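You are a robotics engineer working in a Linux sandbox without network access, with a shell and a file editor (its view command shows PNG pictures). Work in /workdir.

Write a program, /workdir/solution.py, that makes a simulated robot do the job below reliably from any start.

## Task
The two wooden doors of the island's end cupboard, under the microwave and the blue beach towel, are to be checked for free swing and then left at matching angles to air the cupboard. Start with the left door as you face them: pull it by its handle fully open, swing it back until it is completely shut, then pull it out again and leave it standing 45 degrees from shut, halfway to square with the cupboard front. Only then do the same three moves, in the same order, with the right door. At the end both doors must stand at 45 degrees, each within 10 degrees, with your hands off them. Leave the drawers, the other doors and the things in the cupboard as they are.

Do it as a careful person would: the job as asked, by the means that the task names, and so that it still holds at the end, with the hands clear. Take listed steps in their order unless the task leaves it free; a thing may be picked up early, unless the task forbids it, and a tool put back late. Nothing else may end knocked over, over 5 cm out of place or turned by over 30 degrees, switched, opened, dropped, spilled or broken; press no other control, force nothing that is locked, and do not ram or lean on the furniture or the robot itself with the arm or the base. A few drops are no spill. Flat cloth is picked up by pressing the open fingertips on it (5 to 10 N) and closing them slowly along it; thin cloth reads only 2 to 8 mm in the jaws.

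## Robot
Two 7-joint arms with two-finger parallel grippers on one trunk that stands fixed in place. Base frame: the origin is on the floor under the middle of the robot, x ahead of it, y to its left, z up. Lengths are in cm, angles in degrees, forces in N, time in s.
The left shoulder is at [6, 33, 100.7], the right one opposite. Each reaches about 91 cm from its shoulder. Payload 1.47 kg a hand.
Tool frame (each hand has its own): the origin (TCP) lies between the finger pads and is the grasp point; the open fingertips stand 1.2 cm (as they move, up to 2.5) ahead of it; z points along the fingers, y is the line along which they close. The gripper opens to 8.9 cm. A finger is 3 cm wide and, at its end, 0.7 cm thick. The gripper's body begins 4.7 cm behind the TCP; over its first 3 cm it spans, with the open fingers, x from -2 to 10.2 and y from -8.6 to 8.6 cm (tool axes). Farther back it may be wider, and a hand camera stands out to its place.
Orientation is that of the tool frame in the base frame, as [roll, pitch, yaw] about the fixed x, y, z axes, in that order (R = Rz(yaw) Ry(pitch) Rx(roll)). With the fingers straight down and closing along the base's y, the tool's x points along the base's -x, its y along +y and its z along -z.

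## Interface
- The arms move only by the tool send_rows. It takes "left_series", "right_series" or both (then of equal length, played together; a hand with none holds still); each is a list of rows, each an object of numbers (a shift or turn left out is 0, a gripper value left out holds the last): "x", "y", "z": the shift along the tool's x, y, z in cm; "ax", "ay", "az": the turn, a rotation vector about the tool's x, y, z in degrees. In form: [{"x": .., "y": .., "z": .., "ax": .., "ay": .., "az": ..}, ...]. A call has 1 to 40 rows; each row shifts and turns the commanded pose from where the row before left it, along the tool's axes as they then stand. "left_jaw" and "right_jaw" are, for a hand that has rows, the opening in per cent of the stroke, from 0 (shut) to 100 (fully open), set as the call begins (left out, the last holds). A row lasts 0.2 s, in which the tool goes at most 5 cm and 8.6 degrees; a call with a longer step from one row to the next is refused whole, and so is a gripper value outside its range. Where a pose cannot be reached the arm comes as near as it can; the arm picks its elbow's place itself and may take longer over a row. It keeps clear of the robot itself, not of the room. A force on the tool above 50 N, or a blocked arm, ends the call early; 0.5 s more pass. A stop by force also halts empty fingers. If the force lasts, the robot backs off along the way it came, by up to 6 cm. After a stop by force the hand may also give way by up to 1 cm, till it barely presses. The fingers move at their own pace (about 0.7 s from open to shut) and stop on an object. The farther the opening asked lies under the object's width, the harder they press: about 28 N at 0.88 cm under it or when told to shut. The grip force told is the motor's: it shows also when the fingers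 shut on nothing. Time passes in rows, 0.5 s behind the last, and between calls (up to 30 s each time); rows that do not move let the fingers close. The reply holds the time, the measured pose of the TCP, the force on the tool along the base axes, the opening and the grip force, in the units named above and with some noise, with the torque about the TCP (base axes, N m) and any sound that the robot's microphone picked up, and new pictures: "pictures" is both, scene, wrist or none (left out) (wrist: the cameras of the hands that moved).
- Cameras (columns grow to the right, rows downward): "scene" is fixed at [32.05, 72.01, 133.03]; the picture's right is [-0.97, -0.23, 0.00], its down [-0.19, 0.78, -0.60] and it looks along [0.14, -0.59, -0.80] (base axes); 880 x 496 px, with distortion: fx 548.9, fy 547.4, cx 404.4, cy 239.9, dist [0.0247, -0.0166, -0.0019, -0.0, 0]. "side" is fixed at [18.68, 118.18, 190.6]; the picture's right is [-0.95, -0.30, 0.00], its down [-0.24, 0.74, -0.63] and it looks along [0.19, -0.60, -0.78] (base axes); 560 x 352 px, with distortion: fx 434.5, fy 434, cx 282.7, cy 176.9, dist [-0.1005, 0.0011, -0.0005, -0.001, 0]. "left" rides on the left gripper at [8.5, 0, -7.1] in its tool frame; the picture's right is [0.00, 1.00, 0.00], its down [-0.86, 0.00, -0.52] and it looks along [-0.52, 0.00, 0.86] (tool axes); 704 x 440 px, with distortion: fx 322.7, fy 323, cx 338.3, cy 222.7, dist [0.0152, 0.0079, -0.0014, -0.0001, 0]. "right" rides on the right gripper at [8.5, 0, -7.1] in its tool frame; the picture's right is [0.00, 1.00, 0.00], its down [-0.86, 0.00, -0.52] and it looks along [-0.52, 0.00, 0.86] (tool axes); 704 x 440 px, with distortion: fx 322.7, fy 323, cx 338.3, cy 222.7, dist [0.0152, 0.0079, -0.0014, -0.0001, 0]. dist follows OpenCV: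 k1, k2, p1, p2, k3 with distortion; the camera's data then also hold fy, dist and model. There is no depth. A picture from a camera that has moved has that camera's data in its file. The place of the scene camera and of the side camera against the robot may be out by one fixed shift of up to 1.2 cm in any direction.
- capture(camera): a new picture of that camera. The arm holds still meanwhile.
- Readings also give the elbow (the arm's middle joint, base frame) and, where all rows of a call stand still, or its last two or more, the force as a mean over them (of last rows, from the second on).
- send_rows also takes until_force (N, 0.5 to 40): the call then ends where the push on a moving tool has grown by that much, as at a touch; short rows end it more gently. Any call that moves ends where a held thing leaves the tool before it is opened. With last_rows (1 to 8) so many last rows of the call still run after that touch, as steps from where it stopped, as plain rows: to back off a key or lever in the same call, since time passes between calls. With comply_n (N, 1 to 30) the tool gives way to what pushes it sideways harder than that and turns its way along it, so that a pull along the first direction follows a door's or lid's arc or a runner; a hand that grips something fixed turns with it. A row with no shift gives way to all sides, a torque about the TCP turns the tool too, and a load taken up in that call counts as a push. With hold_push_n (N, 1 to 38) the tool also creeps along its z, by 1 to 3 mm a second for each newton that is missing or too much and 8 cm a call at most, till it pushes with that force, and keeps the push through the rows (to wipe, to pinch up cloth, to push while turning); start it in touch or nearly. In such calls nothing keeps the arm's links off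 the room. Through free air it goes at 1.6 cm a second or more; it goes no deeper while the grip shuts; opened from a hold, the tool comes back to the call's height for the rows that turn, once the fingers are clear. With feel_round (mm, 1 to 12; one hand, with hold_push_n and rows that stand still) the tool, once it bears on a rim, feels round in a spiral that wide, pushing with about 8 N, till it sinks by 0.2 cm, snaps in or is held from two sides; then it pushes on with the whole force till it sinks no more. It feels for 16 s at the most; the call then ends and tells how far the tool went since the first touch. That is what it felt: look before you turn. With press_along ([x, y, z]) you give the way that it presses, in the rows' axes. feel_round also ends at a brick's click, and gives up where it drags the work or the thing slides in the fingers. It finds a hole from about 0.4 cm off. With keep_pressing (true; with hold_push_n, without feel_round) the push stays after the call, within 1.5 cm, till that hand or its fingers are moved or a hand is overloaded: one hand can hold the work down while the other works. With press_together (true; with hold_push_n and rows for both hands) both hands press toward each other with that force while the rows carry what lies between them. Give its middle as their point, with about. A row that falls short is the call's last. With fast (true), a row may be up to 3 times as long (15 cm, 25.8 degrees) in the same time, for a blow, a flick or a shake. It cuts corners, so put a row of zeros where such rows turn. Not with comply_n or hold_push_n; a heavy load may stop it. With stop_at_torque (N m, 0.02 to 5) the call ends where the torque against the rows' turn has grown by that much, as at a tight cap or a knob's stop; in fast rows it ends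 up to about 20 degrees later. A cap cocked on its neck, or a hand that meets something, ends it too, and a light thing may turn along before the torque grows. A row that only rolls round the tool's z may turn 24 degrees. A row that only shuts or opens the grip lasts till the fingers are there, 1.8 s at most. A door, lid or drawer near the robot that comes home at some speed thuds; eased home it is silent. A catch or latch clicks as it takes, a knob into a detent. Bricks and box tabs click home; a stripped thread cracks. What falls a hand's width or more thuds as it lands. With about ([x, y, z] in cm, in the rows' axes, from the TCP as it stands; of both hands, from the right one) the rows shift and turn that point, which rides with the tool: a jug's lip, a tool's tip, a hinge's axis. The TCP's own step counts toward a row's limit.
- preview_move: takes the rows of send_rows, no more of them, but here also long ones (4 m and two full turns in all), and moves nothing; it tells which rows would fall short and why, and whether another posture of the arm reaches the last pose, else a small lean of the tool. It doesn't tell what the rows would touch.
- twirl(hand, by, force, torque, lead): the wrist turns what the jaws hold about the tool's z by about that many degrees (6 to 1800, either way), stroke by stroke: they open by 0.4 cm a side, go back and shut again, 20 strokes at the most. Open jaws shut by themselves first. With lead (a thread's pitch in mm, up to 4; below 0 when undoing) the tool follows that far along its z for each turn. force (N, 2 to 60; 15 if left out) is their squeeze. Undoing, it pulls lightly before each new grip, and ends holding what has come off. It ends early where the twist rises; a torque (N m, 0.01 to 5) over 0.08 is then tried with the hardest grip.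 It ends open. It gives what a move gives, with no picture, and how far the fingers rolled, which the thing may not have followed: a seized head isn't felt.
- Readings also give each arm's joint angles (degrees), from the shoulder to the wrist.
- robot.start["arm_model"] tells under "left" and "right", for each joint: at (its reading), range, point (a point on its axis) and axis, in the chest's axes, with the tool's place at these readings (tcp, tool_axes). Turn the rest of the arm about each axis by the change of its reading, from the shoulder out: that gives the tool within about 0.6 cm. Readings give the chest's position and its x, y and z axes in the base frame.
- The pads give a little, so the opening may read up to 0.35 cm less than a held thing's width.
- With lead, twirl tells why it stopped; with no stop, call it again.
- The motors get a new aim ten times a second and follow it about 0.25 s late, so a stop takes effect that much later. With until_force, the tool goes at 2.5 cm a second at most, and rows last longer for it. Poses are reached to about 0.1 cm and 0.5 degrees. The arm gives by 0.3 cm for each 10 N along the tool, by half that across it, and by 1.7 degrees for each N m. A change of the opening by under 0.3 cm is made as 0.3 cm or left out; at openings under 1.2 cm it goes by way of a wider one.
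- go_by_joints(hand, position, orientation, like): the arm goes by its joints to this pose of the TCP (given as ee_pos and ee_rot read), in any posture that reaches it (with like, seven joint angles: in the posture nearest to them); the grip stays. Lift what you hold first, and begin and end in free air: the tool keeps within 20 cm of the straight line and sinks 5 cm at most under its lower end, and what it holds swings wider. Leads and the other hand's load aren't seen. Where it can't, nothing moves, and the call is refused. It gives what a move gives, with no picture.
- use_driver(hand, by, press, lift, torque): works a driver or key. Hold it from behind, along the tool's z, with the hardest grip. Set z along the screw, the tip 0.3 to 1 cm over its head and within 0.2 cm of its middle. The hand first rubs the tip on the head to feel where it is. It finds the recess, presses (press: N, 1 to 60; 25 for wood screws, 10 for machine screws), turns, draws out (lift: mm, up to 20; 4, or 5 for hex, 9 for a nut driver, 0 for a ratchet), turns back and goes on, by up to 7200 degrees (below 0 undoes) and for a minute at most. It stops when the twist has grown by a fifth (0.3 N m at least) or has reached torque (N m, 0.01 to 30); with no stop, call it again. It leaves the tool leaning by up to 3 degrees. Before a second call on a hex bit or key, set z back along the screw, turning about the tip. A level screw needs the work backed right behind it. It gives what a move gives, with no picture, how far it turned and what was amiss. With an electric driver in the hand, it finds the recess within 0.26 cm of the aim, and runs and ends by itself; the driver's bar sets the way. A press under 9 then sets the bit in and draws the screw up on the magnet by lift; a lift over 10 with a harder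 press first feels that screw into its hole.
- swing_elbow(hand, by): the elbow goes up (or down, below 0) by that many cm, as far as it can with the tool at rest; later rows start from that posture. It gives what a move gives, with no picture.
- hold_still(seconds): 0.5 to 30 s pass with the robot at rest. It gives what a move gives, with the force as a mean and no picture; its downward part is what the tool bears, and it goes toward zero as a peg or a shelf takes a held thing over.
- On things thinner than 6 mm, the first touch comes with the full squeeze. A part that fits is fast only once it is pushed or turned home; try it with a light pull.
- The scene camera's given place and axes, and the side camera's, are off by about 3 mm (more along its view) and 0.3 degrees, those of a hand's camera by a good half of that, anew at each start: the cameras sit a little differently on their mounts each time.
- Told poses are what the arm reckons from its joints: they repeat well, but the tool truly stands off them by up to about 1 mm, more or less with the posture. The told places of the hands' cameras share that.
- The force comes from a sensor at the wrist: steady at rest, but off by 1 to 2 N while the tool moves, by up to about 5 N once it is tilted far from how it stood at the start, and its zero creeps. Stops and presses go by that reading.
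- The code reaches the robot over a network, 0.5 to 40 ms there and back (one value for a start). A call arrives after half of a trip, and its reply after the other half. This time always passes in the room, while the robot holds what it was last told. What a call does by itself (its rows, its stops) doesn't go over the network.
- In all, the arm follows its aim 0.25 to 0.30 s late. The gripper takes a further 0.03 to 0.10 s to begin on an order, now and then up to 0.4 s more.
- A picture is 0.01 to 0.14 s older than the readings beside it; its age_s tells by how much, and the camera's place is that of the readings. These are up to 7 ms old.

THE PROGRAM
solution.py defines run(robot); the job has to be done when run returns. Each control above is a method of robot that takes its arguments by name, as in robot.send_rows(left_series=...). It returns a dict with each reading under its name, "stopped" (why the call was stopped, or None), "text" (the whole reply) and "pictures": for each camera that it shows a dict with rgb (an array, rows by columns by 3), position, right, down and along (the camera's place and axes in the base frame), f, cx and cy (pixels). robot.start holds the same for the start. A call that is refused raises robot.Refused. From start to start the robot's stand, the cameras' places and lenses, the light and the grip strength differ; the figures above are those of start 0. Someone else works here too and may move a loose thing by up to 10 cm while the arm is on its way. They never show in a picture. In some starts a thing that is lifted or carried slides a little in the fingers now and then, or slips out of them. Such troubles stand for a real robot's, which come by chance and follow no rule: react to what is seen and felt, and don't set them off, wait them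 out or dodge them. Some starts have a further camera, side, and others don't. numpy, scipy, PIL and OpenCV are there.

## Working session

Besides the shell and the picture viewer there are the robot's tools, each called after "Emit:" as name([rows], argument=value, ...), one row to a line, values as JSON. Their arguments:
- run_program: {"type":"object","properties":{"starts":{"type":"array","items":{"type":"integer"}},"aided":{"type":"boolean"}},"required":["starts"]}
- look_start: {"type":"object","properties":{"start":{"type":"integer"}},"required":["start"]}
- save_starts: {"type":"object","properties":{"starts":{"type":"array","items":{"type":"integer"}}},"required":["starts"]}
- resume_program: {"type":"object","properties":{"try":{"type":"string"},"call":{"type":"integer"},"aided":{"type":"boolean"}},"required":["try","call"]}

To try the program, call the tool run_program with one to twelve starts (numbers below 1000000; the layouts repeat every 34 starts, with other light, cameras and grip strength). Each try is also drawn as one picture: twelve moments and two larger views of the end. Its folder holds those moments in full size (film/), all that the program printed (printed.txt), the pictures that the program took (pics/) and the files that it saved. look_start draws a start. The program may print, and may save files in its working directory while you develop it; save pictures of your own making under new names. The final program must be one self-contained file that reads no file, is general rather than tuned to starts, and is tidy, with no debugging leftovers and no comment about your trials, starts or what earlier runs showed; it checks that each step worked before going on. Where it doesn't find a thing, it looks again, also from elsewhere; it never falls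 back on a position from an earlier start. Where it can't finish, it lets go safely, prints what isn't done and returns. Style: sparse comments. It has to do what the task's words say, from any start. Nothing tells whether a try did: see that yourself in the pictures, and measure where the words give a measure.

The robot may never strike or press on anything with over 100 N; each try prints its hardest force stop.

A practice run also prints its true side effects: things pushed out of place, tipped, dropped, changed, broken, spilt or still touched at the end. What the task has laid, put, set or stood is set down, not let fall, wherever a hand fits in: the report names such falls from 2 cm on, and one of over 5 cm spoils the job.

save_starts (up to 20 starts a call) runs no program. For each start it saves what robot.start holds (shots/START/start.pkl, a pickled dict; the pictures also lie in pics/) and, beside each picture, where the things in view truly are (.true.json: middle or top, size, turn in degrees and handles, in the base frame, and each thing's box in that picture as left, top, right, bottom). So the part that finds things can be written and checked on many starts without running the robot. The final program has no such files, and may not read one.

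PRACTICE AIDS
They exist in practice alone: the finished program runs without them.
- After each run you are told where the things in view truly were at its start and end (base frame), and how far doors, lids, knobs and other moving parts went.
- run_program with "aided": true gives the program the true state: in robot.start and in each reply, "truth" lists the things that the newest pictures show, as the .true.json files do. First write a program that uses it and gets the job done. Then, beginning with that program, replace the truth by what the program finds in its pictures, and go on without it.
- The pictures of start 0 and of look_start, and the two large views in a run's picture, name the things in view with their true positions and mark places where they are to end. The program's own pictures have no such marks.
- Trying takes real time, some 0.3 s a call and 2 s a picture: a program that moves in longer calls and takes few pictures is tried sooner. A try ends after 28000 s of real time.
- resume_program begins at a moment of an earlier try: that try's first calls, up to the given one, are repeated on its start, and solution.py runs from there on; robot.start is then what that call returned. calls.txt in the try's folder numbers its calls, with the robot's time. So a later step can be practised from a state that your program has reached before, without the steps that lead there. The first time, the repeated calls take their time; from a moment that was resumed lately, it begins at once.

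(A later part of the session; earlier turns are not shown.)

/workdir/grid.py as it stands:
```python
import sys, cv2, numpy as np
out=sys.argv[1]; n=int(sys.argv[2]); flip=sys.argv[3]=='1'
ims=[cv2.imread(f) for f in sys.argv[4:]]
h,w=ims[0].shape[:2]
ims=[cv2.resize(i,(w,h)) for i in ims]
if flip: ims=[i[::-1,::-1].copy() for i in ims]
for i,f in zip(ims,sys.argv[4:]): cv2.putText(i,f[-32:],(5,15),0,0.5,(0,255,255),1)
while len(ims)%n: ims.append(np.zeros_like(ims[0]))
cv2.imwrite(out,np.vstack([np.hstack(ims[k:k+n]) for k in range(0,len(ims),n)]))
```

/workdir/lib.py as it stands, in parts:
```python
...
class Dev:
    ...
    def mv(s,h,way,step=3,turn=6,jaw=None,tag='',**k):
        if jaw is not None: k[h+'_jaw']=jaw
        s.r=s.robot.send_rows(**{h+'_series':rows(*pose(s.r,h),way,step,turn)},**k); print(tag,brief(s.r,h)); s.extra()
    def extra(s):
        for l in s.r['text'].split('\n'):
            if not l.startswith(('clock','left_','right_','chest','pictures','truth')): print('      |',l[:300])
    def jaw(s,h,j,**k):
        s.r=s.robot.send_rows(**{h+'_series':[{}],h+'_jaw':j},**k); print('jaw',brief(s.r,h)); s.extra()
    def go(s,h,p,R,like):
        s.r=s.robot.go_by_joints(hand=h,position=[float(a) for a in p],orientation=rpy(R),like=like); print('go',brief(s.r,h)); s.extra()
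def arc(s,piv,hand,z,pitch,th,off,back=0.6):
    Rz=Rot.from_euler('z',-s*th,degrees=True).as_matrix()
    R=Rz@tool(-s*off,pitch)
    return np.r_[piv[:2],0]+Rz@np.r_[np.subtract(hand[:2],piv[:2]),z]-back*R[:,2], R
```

```bash
cd /workdir; grep -v "joints allow" runs/005_start0/printed.txt | sed 's/ stop=None//' | cut -c1-210; ls runs/005_start0/pics/*.png | tr '\n' ' ' | sed 's/runs.005_start0.pics.//g'
```

```text
 right t=4.2 p=[37.94, -55.01, 78.08] r=[179.9, 0.1, -180.0] F=[0.2, 0.1, -0.2] T=[-0.01, 0.02, 0.0] gap=8.87 gf=0.0 q=[-116.6, 36.3, 78.8, 141.8, -54.8, 45.1, -175.5] elb=[2.5, -51.59, 123.7]
go left t=8.6 p=[66.03, 17.27, 65.86] r=[-179.7, 65.1, 150.2] F=[-0.1, 0.3, 0.2] T=[0.01, 0.03, -0.06] gap=8.87 gf=0.0 q=[-18.8, 59.8, 27.3, 107.9, 151.8, 40.0, -14.9] elb=[33.01, 39.69, 111.4]
jaw left t=9.7 p=[66.03, 17.28, 65.86] r=[-179.7, 65.1, 150.2] F=[0.0, 0.3, 0.3] T=[0.02, 0.05, -0.05] gap=4.05 gf=0.1 q=[-18.8, 59.8, 27.3, 107.9, 151.8, 40.0, -14.9] elb=[33.01, 39.69, 111.4]
 left t=11.2 p=[73.77, 12.69, 61.7] r=[179.9, 64.9, 149.8] F=[-0.4, 1.0, -0.5] T=[-0.05, -0.05, -0.1] gap=4.05 gf=0.0 q=[-7.5, 75.0, 25.4, 80.1, 151.1, 30.3, -10.7] elb=[35.59, 34.59, 103.69]
 left t=13.9 p=[76.3, 11.36, 60.42] r=[179.6, 64.7, 149.6] F=[-1.8, 0.1, -0.9] T=[0.0, 0.08, -0.07] gap=4.01 gf=0.1 q=[-3.3, 81.1, 25.0, 68.0, 149.0, 25.5, -7.2] elb=[35.79, 32.5, 100.51]
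jaw left t=15.1 p=[76.53, 11.34, 60.74] r=[180.0, 65.0, 150.3] F=[-1.4, -0.5, 3.3] T=[-0.02, 0.01, 0.02] gap=1.6 gf=28.3 q=[-3.3, 81.0, 25.1, 67.8, 149.3, 25.5, -7.2] elb=[35.8, 32.49, 100.61]
th=2 left t=16.5 p=[75.26, 11.46, 60.72] r=[179.2, 65.6, 148.4] F=[2.2, -0.1, 5.3] T=[-0.05, 0.01, -0.08] gap=1.6 gf=27.9 q=[-4.9, 79.2, 25.2, 72.7, 148.6, 28.5, -8.3] elb=[35.8, 33.3, 101.51]
th=5 left t=17.8 p=[73.15, 11.79, 60.72] r=[179.5, 65.3, 146.3] F=[0.6, 0.0, 9.6] T=[-0.01, -0.14, 0.12] gap=1.6 gf=27.9 q=[-7.2, 76.7, 25.6, 79.1, 146.0, 30.6, -8.4] elb=[35.68, 34.5, 102.79]
th=10 left t=19.2 p=[69.83, 12.52, 60.7] r=[179.6, 65.6, 143.4] F=[0.4, 1.0, 14.5] T=[-0.02, -0.1, -0.01] gap=1.56 gf=27.8 q=[-10.9, 73.4, 25.9, 88.3, 142.2, 34.9, -9.1] elb=[35.31, 36.3, 104.52]
th=20 left t=20.5 p=[63.5, 14.87, 60.63] r=[-179.8, 64.7, 137.6] F=[0.4, 1.8, 17.5] T=[0.0, -0.16, 0.0] gap=1.52 gf=28.2 q=[-18.5, 68.5, 26.6, 102.4, 132.9, 38.7, -9.6] elb=[34.21, 39.99, 107.1]
th=30 left t=21.9 p=[57.72, 18.25, 60.5] r=[179.7, 65.2, 131.1] F=[0.9, 2.2, 21.1] T=[0.0, -0.18, 0.09] gap=1.48 gf=27.4 q=[-24.7, 64.8, 24.2, 112.9, 121.6, 44.0, -8.6] elb=[32.78, 43.01, 108.79]
th=40 left t=23.3 p=[52.59, 22.62, 60.38] r=[-179.8, 64.8, 125.3] F=[1.7, 2.3, 21.9] T=[0.0, -0.19, 0.13] gap=1.44 gf=28.0 q=[-30.0, 61.5, 19.8, 119.7, 107.9, 48.1, -5.4] elb=[31.19, 45.5, 110.4]
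th=50 left t=24.7 p=[48.24, 27.89, 60.31] r=[179.7, 64.8, 118.7] F=[2.7, 2.7, 18.4] T=[-0.01, -0.24, 0.15] gap=1.37 gf=28.2 q=[-34.2, 59.1, 13.5, 122.5, 92.8, 53.3, -1.8] elb=[29.7, 47.59, 111.4]
th=60 left t=26.0 p=[45.0, 33.66, 60.26] r=[-179.4, 65.2, 113.9] F=[3.8, 2.6, 16.8] T=[-0.01, -0.27, 0.2] gap=1.27 gf=27.6 q=[-37.4, 58.7, 6.6, 120.6, 78.3, 59.8, 2.5] elb=[28.39, 49.4, 111.51]
th=70 left t=27.4 p=[42.77, 39.9, 60.26] r=[179.7, 64.4, 107.4] F=[6.7, 3.2, 11.5] T=[-0.02, -0.3, 0.27] gap=1.2 gf=27.9 q=[-39.7, 59.6, 0.4, 114.7, 65.8, 66.4, 5.8] elb=[27.5, 50.81, 111.0]
th=80 left t=28.8 p=[41.69, 46.26, 60.25] r=[-179.4, 65.2, 101.4] F=[10.7, 0.6, 2.2] T=[0.01, -0.17, -0.18] gap=1.2 gf=27.7 q=[-42.2, 64.2, -4.2, 102.1, 53.9, 76.1, 10.0] elb=[27.0, 52.5, 108.68]
th=90 left t=30.3 p=[41.68, 52.99, 60.24] r=[-179.4, 65.1, 96.1] F=[11.9, -1.6, 0.4] T=[-0.03, -0.06, -0.23] gap=1.27 gf=27.6 q=[-45.4, 71.0, -6.7, 85.1, 45.7, 86.1, 13.9] elb=[26.21, 54.42, 105.3]
th=96 left t=31.6 p=[42.22, 56.9, 60.25] r=[179.5, 65.0, 91.6] F=[14.7, -3.8, 0.2] T=[-0.07, -0.05, -0.36] gap=1.31 gf=27.9 q=[-47.7, 77.2, -7.1, 71.1, 41.7, 93.3, 16.3] elb=[25.49, 55.42, 102.07]
th=80 left t=33.4 p=[41.63, 46.97, 60.23] r=[-179.4, 64.8, 102.8] F=[12.4, 0.8, -0.2] T=[0.04, -0.15, -0.18] gap=1.23 gf=27.7 q=[-43.4, 63.8, -3.8, 102.4, 54.0, 75.4, 10.3] elb=[26.5, 52.9, 108.91]
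th=60 left t=35.1 p=[44.75, 34.18, 60.26] r=[179.8, 64.3, 114.1] F=[7.9, 5.2, -2.1] T=[0.24, -0.23, 0.38] gap=1.23 gf=28.1 q=[-38.7, 58.0, 7.3, 121.7, 78.6, 58.3, 1.8] elb=[28.0, 49.7, 111.81]
th=45 left t=36.9 p=[50.18, 25.27, 60.3] r=[179.7, 64.5, 122.5] F=[6.8, 7.6, -4.8] T=[0.28, -0.2, 0.38] gap=1.41 gf=27.8 q=[-33.3, 60.1, 17.7, 122.3, 101.2, 49.7, -4.6] elb=[30.22, 47.01, 110.99]
jaw left t=38.6 p=[50.16, 25.3, 60.31] r=[179.5, 64.6, 122.4] F=[0.0, 0.3, 0.0] T=[-0.01, 0.02, -0.05] gap=4.05 gf=0.1 q=[-33.4, 60.2, 17.7, 122.3, 101.4, 49.7, -4.9] elb=[30.21, 47.01, 110.91]
 left t=40.0 p=[46.67, 29.59, 63.65] r=[-177.1, 65.8, 123.4] F=[-0.2, 0.4, 0.1] T=[0.0, 0.01, -0.03] gap=4.05 gf=0.1 q=[-38.5, 52.7, 13.9, 128.9, 90.8, 54.8, 0.3] elb=[27.4, 48.41, 114.41]
 left t=41.9 p=[46.68, 44.62, 75.59] r=[-177.0, 65.7, 123.6] F=[-0.3, 0.2, 0.1] T=[0.02, 0.01, -0.01] gap=4.05 gf=0.0 q=[-47.2, 34.2, 3.8, 126.6, 67.9, 69.7, 21.9] elb=[20.4, 48.0, 122.01]
go right t=47.1 p=[65.99, -2.88, 65.88] r=[-179.5, 65.1, -149.4] F=[-0.2, -0.1, -0.1] T=[0.01, -0.03, 0.0] gap=8.87 gf=0.1 q=[-8.6, 68.3, 35.2, 98.1, 172.0, 38.7, -33.2] elb=[34.88, -34.29, 107.6]
jaw right t=48.3 p=[66.0, -2.88, 65.91] r=[-179.5, 65.1, -149.3] F=[0.0, -0.1, 0.0] T=[0.0, -0.01, 0.02] gap=4.05 gf=0.0 q=[-8.6, 68.2, 35.2, 98.1, 172.0, 38.6, -33.2] elb=[34.88, -34.29, 107.6]
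 right t=49.9 p=[73.86, 1.67, 61.61] r=[179.2, 64.8, -151.0] F=[0.1, -0.1, -0.1] T=[0.0, -0.01, 0.02] gap=4.05 gf=0.0 q=[4.7, 86.2, 33.1, 60.7, 171.0, 23.1, -30.6] elb=[35.19, -27.71, 98.29]
 right t=51.7 p=[76.25, 3.13, 60.43] r=[-179.7, 65.1, -149.7] F=[-2.1, -0.3, 0.5] T=[0.01, -0.06, -0.01] gap=4.05 gf=0.0 q=[12.4, 96.7, 33.5, 37.6, 167.1, 13.4, -26.6] elb=[33.29, -24.0, 92.89]
jaw right t=52.9 p=[76.36, 3.19, 60.44] r=[-179.6, 65.1, -149.7] F=[0.1, 1.2, 0.5] T=[-0.03, -0.05, -0.01] gap=1.6 gf=27.5 q=[12.9, 97.2, 33.5, 36.4, 166.9, 12.9, -26.3] elb=[33.22, -23.81, 92.7]
th=2 right t=54.3 p=[74.96, 3.05, 60.44] r=[-179.8, 65.2, -148.6] F=[1.4, 3.3, -0.2] T=[0.0, -0.17, 0.04] gap=1.6 gf=27.4 q=[8.8, 92.5, 34.0, 48.3, 166.2, 18.0, -27.6] elb=[34.31, -25.7, 95.11]
th=5 right t=55.6 p=[73.0, 2.71, 60.44] r=[179.7, 65.1, -147.1] F=[0.2, 4.0, 0.9] T=[0.03, 0.01, -0.12] gap=1.6 gf=27.9 q=[4.9, 88.7, 34.8, 58.6, 163.8, 21.9, -27.6] elb=[35.01, -27.49, 97.12]
th=10 right t=57.0 p=[69.67, 1.95, 60.44] r=[179.6, 65.0, -144.1] F=[-0.2, 3.9, 2.4] T=[0.04, -0.11, 0.01] gap=1.6 gf=28.0 q=[-1.0, 84.8, 36.8, 71.7, 160.5, 26.5, -29.5] elb=[35.59, -30.42, 99.2]
th=20 right t=58.4 p=[63.52, -0.38, 60.45] r=[-179.9, 64.9, -137.1] F=[-1.5, 3.5, 2.6] T=[0.08, -0.08, 0.0] gap=1.56 gf=28.2 q=[-10.4, 79.7, 38.4, 89.9, 151.4, 31.4, -29.9] elb=[35.71, -35.1, 101.89]
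th=30 right t=59.8 p=[57.78, -3.74, 60.44] r=[-179.8, 65.2, -131.3] F=[-1.7, 3.4, 2.8] T=[0.09, -0.09, -0.03] gap=1.48 gf=27.8 q=[-18.5, 75.6, 37.8, 104.1, 141.8, 35.2, -28.6] elb=[34.91, -39.3, 103.93]
th=40 right t=61.1 p=[52.69, -8.1, 60.45] r=[179.8, 65.0, -125.1] F=[-3.0, 3.5, 4.2] T=[0.06, -0.03, -0.05] gap=1.44 gf=27.9 q=[-27.4, 72.7, 37.0, 114.3, 128.1, 35.1, -25.3] elb=[33.41, -43.61, 105.41]
th=50 right t=62.5 p=[48.51, -13.18, 60.44] r=[179.3, 64.8, -119.8] F=[-4.1, 2.7, 7.2] T=[0.06, -0.08, -0.14] gap=1.41 gf=28.1 q=[-34.7, 68.9, 34.1, 121.9, 112.7, 35.9, -18.8] elb=[31.41, -47.0, 107.17]
th=60 right t=63.9 p=[45.18, -18.98, 60.42] r=[-179.9, 65.3, -113.6] F=[-5.3, 2.0, 9.1] T=[0.08, 0.0, -0.14] gap=1.27 gf=28.1 q=[-41.1, 65.1, 29.4, 126.5, 94.7, 38.9, -10.8] elb=[29.21, -49.8, 108.9]
th=70 right t=65.2 p=[42.9, -25.4, 60.42] r=[179.3, 64.9, -108.0] F=[-6.6, 0.9, 7.2] T=[0.05, -0.02, -0.31] gap=1.23 gf=27.9 q=[-43.2, 60.8, 21.5, 126.6, 76.3, 45.5, -0.5] elb=[27.71, -50.7, 110.67]
th=80 right t=66.6 p=[41.8, -31.79, 60.41] r=[179.7, 64.9, -101.2] F=[-7.7, 1.1, 8.7] T=[0.2, 0.21, 0.21] gap=1.2 gf=27.5 q=[-43.7, 59.4, 13.7, 121.2, 60.9, 54.5, 6.5] elb=[27.01, -51.31, 111.19]
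th=90 right t=68.0 p=[41.82, -38.56, 60.38] r=[179.3, 64.8, -96.2] F=[-8.4, 0.6, 6.7] T=[0.14, 0.25, 0.53] gap=1.27 gf=28.1 q=[-44.4, 61.2, 7.6, 111.0, 49.3, 64.5, 11.8] elb=[26.59, -52.2, 110.32]
th=96 right t=69.4 p=[42.4, -42.63, 60.39] r=[179.6, 64.8, -92.8] F=[-10.1, -0.6, 6.5] T=[0.12, 0.27, 0.51] gap=1.37 gf=27.8 q=[-45.0, 63.9, 5.1, 102.4, 43.7, 71.0, 14.4] elb=[26.61, -52.89, 108.9]
th=80 right t=71.1 p=[41.81, -31.58, 60.35] r=[180.0, 65.4, -101.5] F=[-13.1, 1.2, 7.2] T=[0.14, 0.28, 0.2] gap=1.2 gf=28.0 q=[-44.9, 60.0, 14.6, 121.3, 60.8, 54.0, 6.3] elb=[26.71, -51.8, 111.0]
th=60 right t=72.9 p=[45.3, -18.71, 60.37] r=[179.9, 65.1, -114.1] F=[-12.8, 4.7, 5.7] T=[0.05, 0.18, -0.29] gap=1.27 gf=27.6 q=[-41.5, 65.7, 30.2, 126.4, 95.4, 37.8, -11.3] elb=[29.21, -49.89, 108.59]
th=45 right t=74.6 p=[50.6, -10.42, 60.36] r=[-179.4, 65.2, -121.3] F=[-10.3, 6.8, 5.7] T=[0.11, 0.19, -0.25] gap=1.44 gf=28.0 q=[-32.7, 72.4, 37.1, 117.8, 120.2, 34.1, -24.0] elb=[32.31, -46.1, 105.52]
jaw right t=76.3 p=[50.63, -10.45, 60.35] r=[-179.4, 65.2, -121.5] F=[-0.1, -0.2, -0.2] T=[0.03, -0.03, -0.01] gap=3.95 gf=0.0 q=[-32.6, 72.3, 37.0, 117.9, 120.6, 34.3, -24.1] elb=[32.29, -46.01, 105.6]
 right t=77.5 p=[47.87, -16.62, 63.28] r=[-178.4, 64.7, -121.0] F=[-0.2, 0.1, -0.1] T=[0.0, -0.02, -0.02] gap=3.95 gf=0.0 q=[-42.8, 63.9, 36.5, 128.7, 113.8, 35.2, -21.1] elb=[28.8, -49.79, 109.79]
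 right t=79.5 p=[47.81, -31.67, 75.26] r=[-178.4, 64.6, -121.1] F=[-0.1, 0.0, 0.0] T=[-0.01, -0.01, -0.01] gap=3.95 gf=0.0 q=[-63.3, 34.4, 38.4, 140.6, 82.1, 44.5, 13.8] elb=[17.91, -49.4, 122.49]
000_left.png 000_right.png 000_scene.png 000_side.png 004_left.png 004_scene.png 005_left.png 005_scene.png 006_left.png 006_scene.png 007_left.png 007_scene.png 011_left.png 011_scene.png 013_left.png 013_scene.png 015_left.png 015_scene.png 017_left.png 017_scene.png 024_left.png 024_scene.png 025_left.png 025_scene.png 026_left.png 026_scene.png 029_right.png 029_scene.png 030_right.png 030_scene.png 031_right.png 031_scene.png 032_right.png 032_scene.png 036_right.png 036_scene.png 038_right.png 038_scene.png 040_right.png 040_scene.png 042_right.png 042_scene.png 049_right.png 049_scene.png 050_right.png 050_scene.png 051_right.png 051_scene.png 
```

View /workdir/runs/005_start0/film.png

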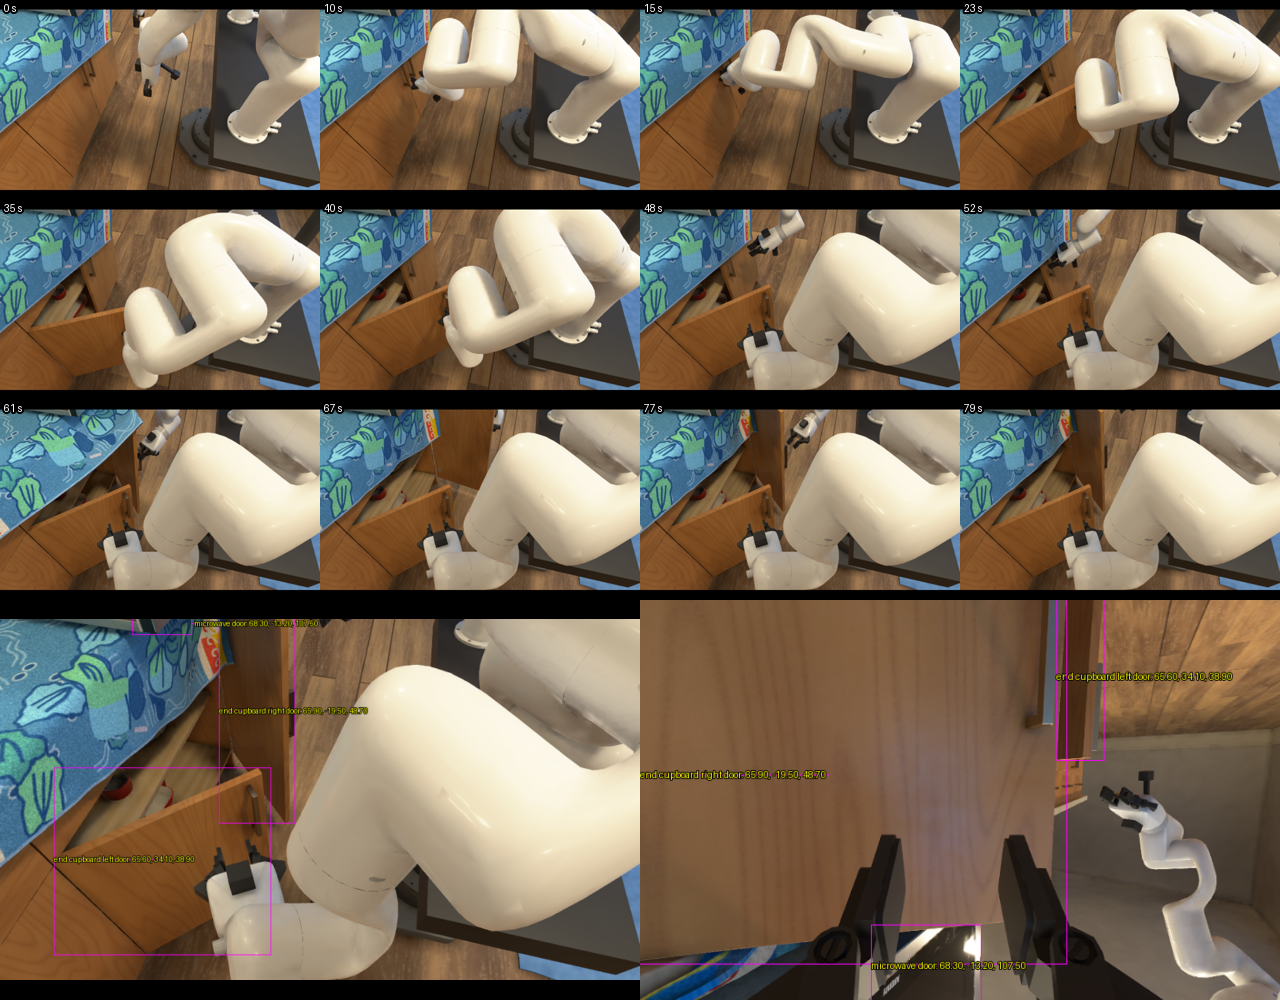

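```bash
cd /workdir; P=runs/005_start0/pics; python3 grid.py view/g.png 2 0 $P/031_scene.png $P/036_scene.png $P/038_scene.png $P/040_scene.png $P/042_scene.png $P/051_scene.png;  python3 grid.py view/g2.png 2 1 $P/005_left.png $P/007_left.png $P/030_right.png $P/032_right.png $P/038_right.png $P/042_right.png
```

```text
(no output)
```

View /workdir/view/g.png

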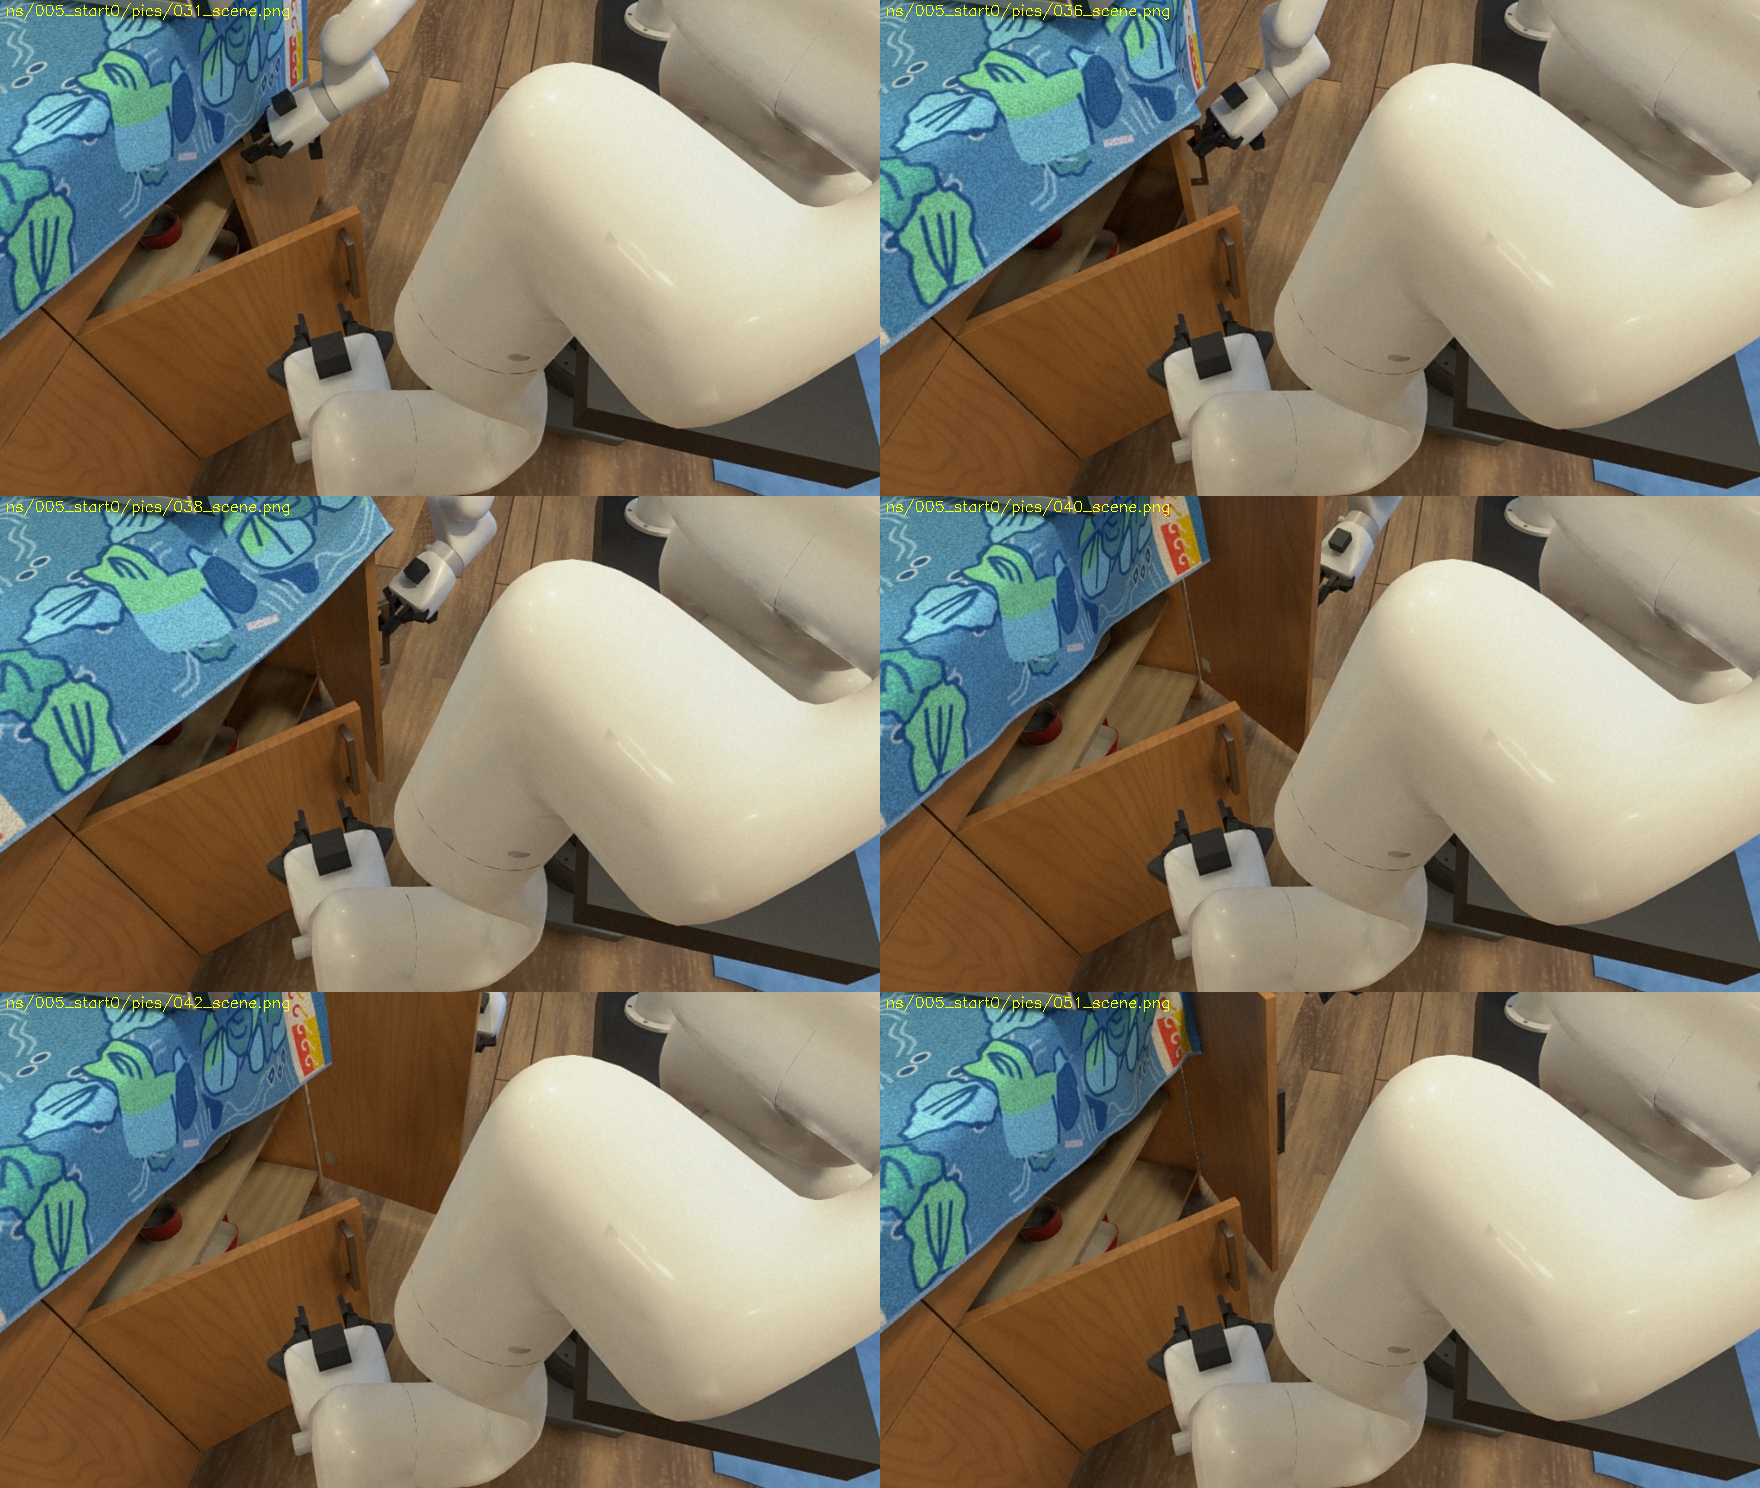

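View /workdir/view/g2.png

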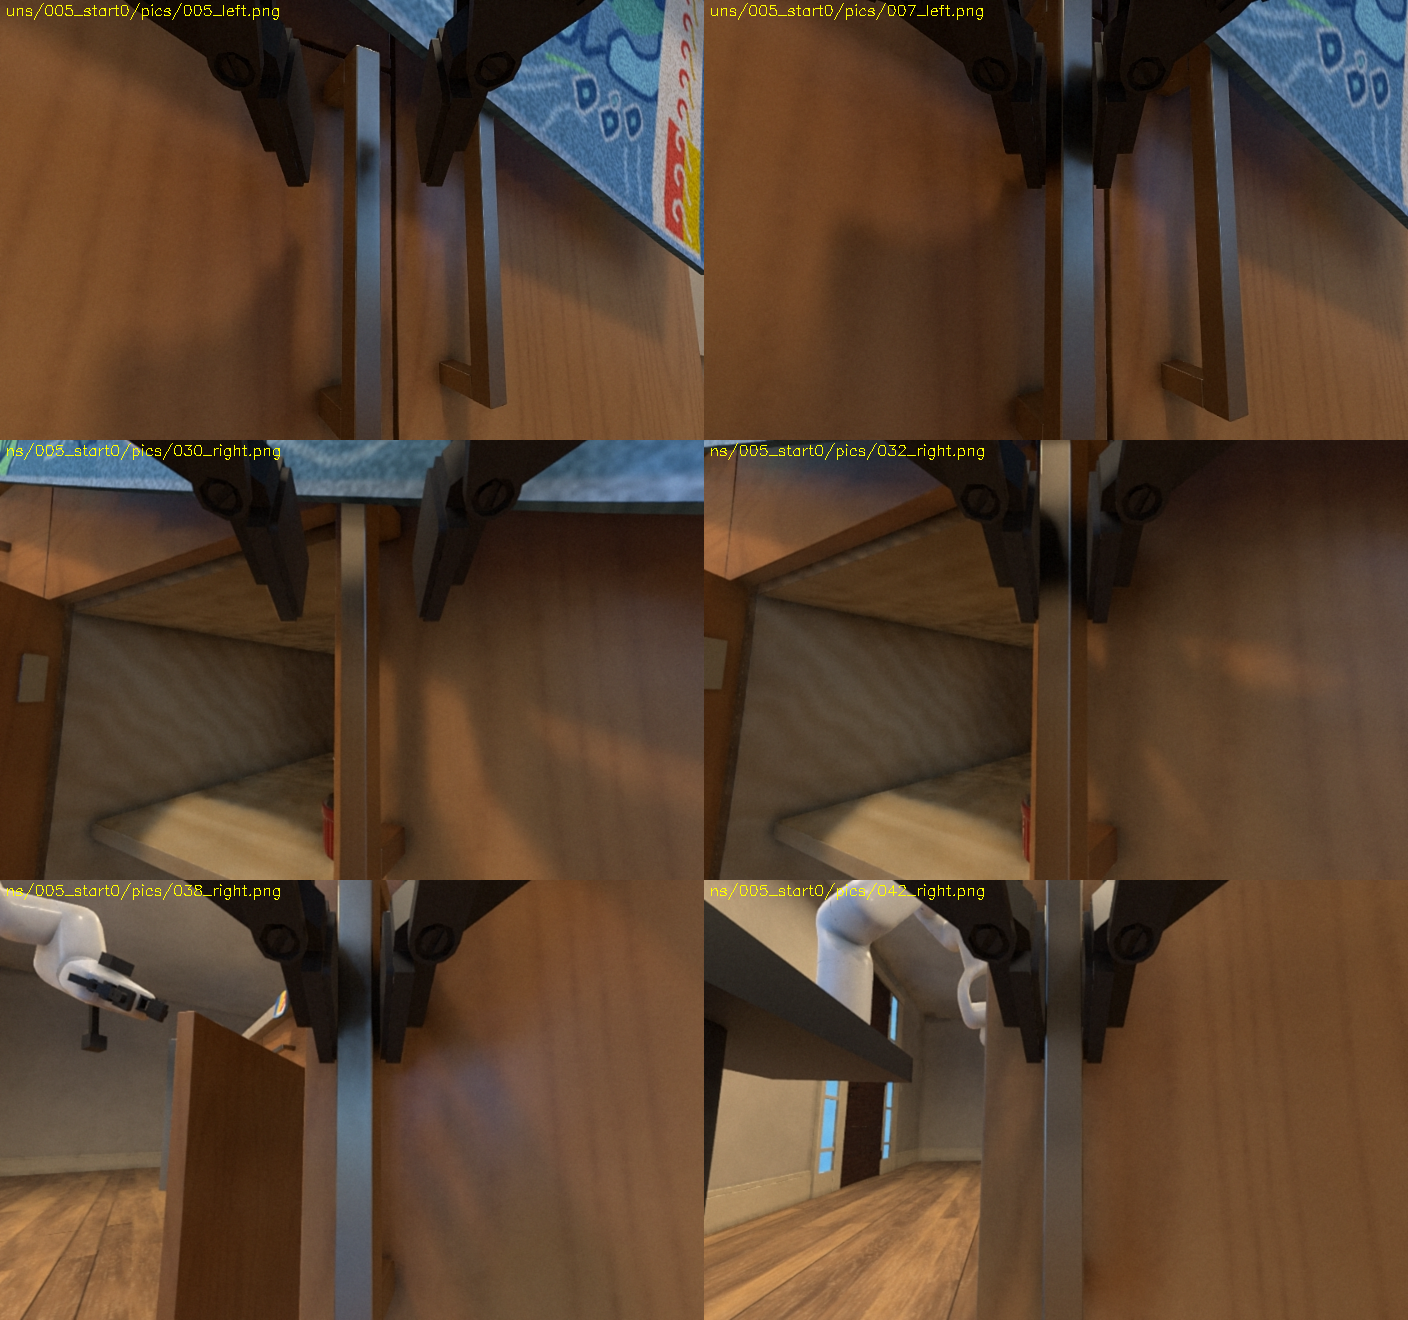

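```bash
cd /workdir; cat runs/005_start0/calls.txt | sed -n 22,34p; python3 - <<'E'
s=open('lib.py').read()
s=s.replace("""            if not l.startswith(('clock','left_','right_','chest','pictures','truth')): print('      |',l[:300])
""","""            if not l.startswith(('clock','left_','right_','chest','pictures','truth')) and 'joints allow' not in l: print('      |',l[:300])
        T=s.r.get('truth') or []
        if T: print('      T',[(t['name'][-12:],t.get('now',t.get('centre'))) for t in T if 'door' in t['name'] or 'towel' in t['name']])
""")
open('lib.py','w').write(s)
E
cp lib.py solution.py; cat >> solution.py <<'E'
def run(robot):
    d=Dev(robot); d.extra()
    d.jaw('left',45,pictures='both')
    h,s='right',-1
    piv,hd=[80.1,-34.6],[77,3.5]
    pitch=25; z=60
    A=lambda th,back=0.9: arc(s,piv,hd,z,pitch,th,np.interp(th,[0,40,100],[30,15,-10]),back)
    d.go(h,*A(0,14),[-10,65,30,100,140,35,-15])
    d.jaw(h,45,pictures='scene')
    d.mv(h,[A(0,4)])
    d.mv(h,[A(0)],step=1,until_force=6,pictures='scene')
    d.jaw(h,0)
    th=0
    for t in (10,20,30,40,50,60,96):
        d.mv(h,[A(a) for a in np.linspace(th,t,9)[1:]],tag='th=%d'%t,pictures='scene'); th=t
    d.mv(h,[A(a) for a in np.linspace(th,104,9)[1:]],until_force=10,pictures='both',tag='stop')
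    th=100
    for t in (50,20,10,6,4,3,2,1,0,-0.5):
        d.mv(h,[A(a) for a in np.linspace(th,t,int(max(2,(th-t)/3))+1)[1:]],tag='th=%g'%t,pictures='both' if t in (20,6,2,0) else 'scene'); th=t
        if d.r['stopped']: break
    d.jaw(h,45,pictures='both')
    robot.hold_still(seconds=2)
    d.jaw(h,0,pictures='scene')
    for t in (10,45):
        d.mv(h,[A(a) for a in np.linspace(th,t,12)[1:]],tag='th=%g'%t,pictures='scene'); th=t
    d.jaw(h,45,pictures='both')
    d.mv(h,[A(45,8)],pictures='both')
    robot.capture(camera='side')
E
```

```text
22 38.6 s send_rows
23 40.0 s send_rows
24 41.9 s send_rows
25 47.1 s go_by_joints
26 48.3 s send_rows
27 49.9 s send_rows
28 51.7 s send_rows
29 52.9 s send_rows
30 54.3 s send_rows
31 55.6 s send_rows
32 57.0 s send_rows
33 58.4 s send_rows
34 59.8 s send_rows
```

Emit:
resume_program(try="runs/005_start0", call=24, aided=true)

```text
start 0: the program ran to its end; ended at 99 s after 30 calls; force stops 1, the hardest at 55 N; side effects: none; picture: runs/006_start0/film.png
truly, at the start (base frame, cm): end cupboard left door middle [80.9, 28.3, 38.9], turned to 0.0 degrees (shut 0.0, open 100.0); end cupboard right door middle [80.9, -13.9, 48.7], turned to 0.0 degrees (shut 0.0, open 100.0); microwave door middle [67.0, -13.0, 107.5], turned to 6.0 degrees (shut 0.0, open 100.0); glass turntable plate middle [92.4, -13.8, 98.0], turned -90.0 degrees
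truly, at the end (base frame, cm): end cupboard left door middle [65.6, 34.1, 38.9], turned to 45.8 degrees (shut 0.0, open 100.0); end cupboard right door middle [65.5, -19.8, 48.7], turned to 47.0 degrees (shut 0.0, open 100.0)
truly, parts that move: end cupboard left door turns from 0 (shut) to 100 (open) degrees: 0 at the start, 0 to 96.1 on the way, 45.8 at the end; end cupboard right door turns from 0 (shut) to 100 (open) degrees: 0 at the start, 0 to 99.9 on the way, 47 at the end; microwave door turns from 0 (shut) to 100 (open) degrees: 6 at the start, 3.3 to 6 on the way, 3.3 at the end; end left drawer slides from 0 (shut) to 420 (open) mm: 0 at the start, 0 to 0 on the way, 0 at the end
.0, 47.4, 167.7, 17.8, -28.8] elb=[34.21, -25.4, 94.79] stop=stopped in row 2 (right hand): the force on the tool passed its limit at 55 N (the readings are from after the stop); the commanded pose is now the measured one
      | stops so far: 1, the hardest at 55 N
      | stopped in row 2 (right hand): the force on the tool passed its limit at 55 N (the readings are from after the stop); the commanded pose is now the measured one
      T [('rd left door', 45.8), ('d right door', 3.0), ('beach towel', [95.1, 10.0, 88.8])]
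jaw right t=87.1 p=[74.69, 3.25, 60.06] r=[-179.7, 64.8, -148.7] F=[-2.3, 0.5, -1.1] T=[0.01, 0.02, 0.03] gap=4.05 gf=0.0 q=[9.2, 92.9, 33.9, 48.0, 167.9, 18.1, -28.9] elb=[34.2, -25.48, 94.91] stop=None
      | stops so far: 1, the hardest at 55 N
      T [('rd left door', 45.8), ('d right door', 3.0), ('beach towel', [95.1, 10.0, 88.8])]
jaw right t=90.8 p=[74.76, 3.22, 60.27] r=[-179.4, 65.1, -148.5] F=[-3.5, 0.4, 1.3] T=[-0.12, -0.11, -0.04] gap=1.6 gf=28.0 q=[9.0, 92.6, 33.9, 48.4, 167.9, 18.4, -29.0] elb=[34.19, -25.6, 95.01] stop=None
      | stops so far: 1, the hardest at 55 N
      T [('rd left door', 45.8), ('d right door', 3.1), ('beach towel', [95.1, 10.0, 88.8])]
th=10 right t=93.6 p=[70.55, 2.34, 60.28] r=[179.5, 65.7, -144.7] F=[9.1, 10.2, -1.0] T=[0.09, -0.34, -0.1] gap=1.56 gf=28.0 q=[0.8, 85.9, 36.1, 68.5, 160.0, 26.1, -27.8] elb=[35.49, -29.5, 98.58] stop=None
      | stops so far: 1, the hardest at 55 N
      T [('rd left door', 45.8), ('d right door', 9.5), ('beach towel', [94.7, 10.0, 88.7])]
th=45 right t=96.4 p=[49.86, -11.19, 60.34] r=[179.3, 63.9, -122.6] F=[-3.2, 1.7, -1.9] T=[-0.01, -0.12, -0.11] gap=1.37 gf=27.7 q=[-31.4, 69.8, 35.2, 119.7, 121.1, 35.3, -22.5] elb=[32.29, -45.5, 106.79] stop=None
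      | stops so far: 1, the hardest at 55 N
      T [('rd left door', 45.8), ('d right door', 47.0)]
jaw right t=98.2 p=[49.89, -11.18, 60.34] r=[179.6, 63.9, -122.8] F=[-0.2, 0.0, -0.3] T=[0.02, -0.04, -0.02] gap=4.01 gf=0.0 q=[-31.4, 69.8, 35.1, 119.8, 122.1, 35.6, -23.2] elb=[32.29, -45.5, 106.79] stop=None
      | stops so far: 1, the hardest at 55 N
      T [('rd left door', 45.8), ('d right door', 47.0)]
 right t=99.4 p=[47.35, -15.98, 63.69] r=[179.0, 65.3, -122.4] F=[-0.2, -0.2, -0.2] T=[0.03, -0.03, -0.01] gap=4.01 gf=0.1 q=[-40.4, 62.0, 35.0, 129.7, 112.8, 37.7, -18.0] elb=[29.2, -48.77, 110.7] stop=None
      | stops so far: 1, the hardest at 55 N
      T [('rd left door', 45.8), ('d right door', 47.0)]
```

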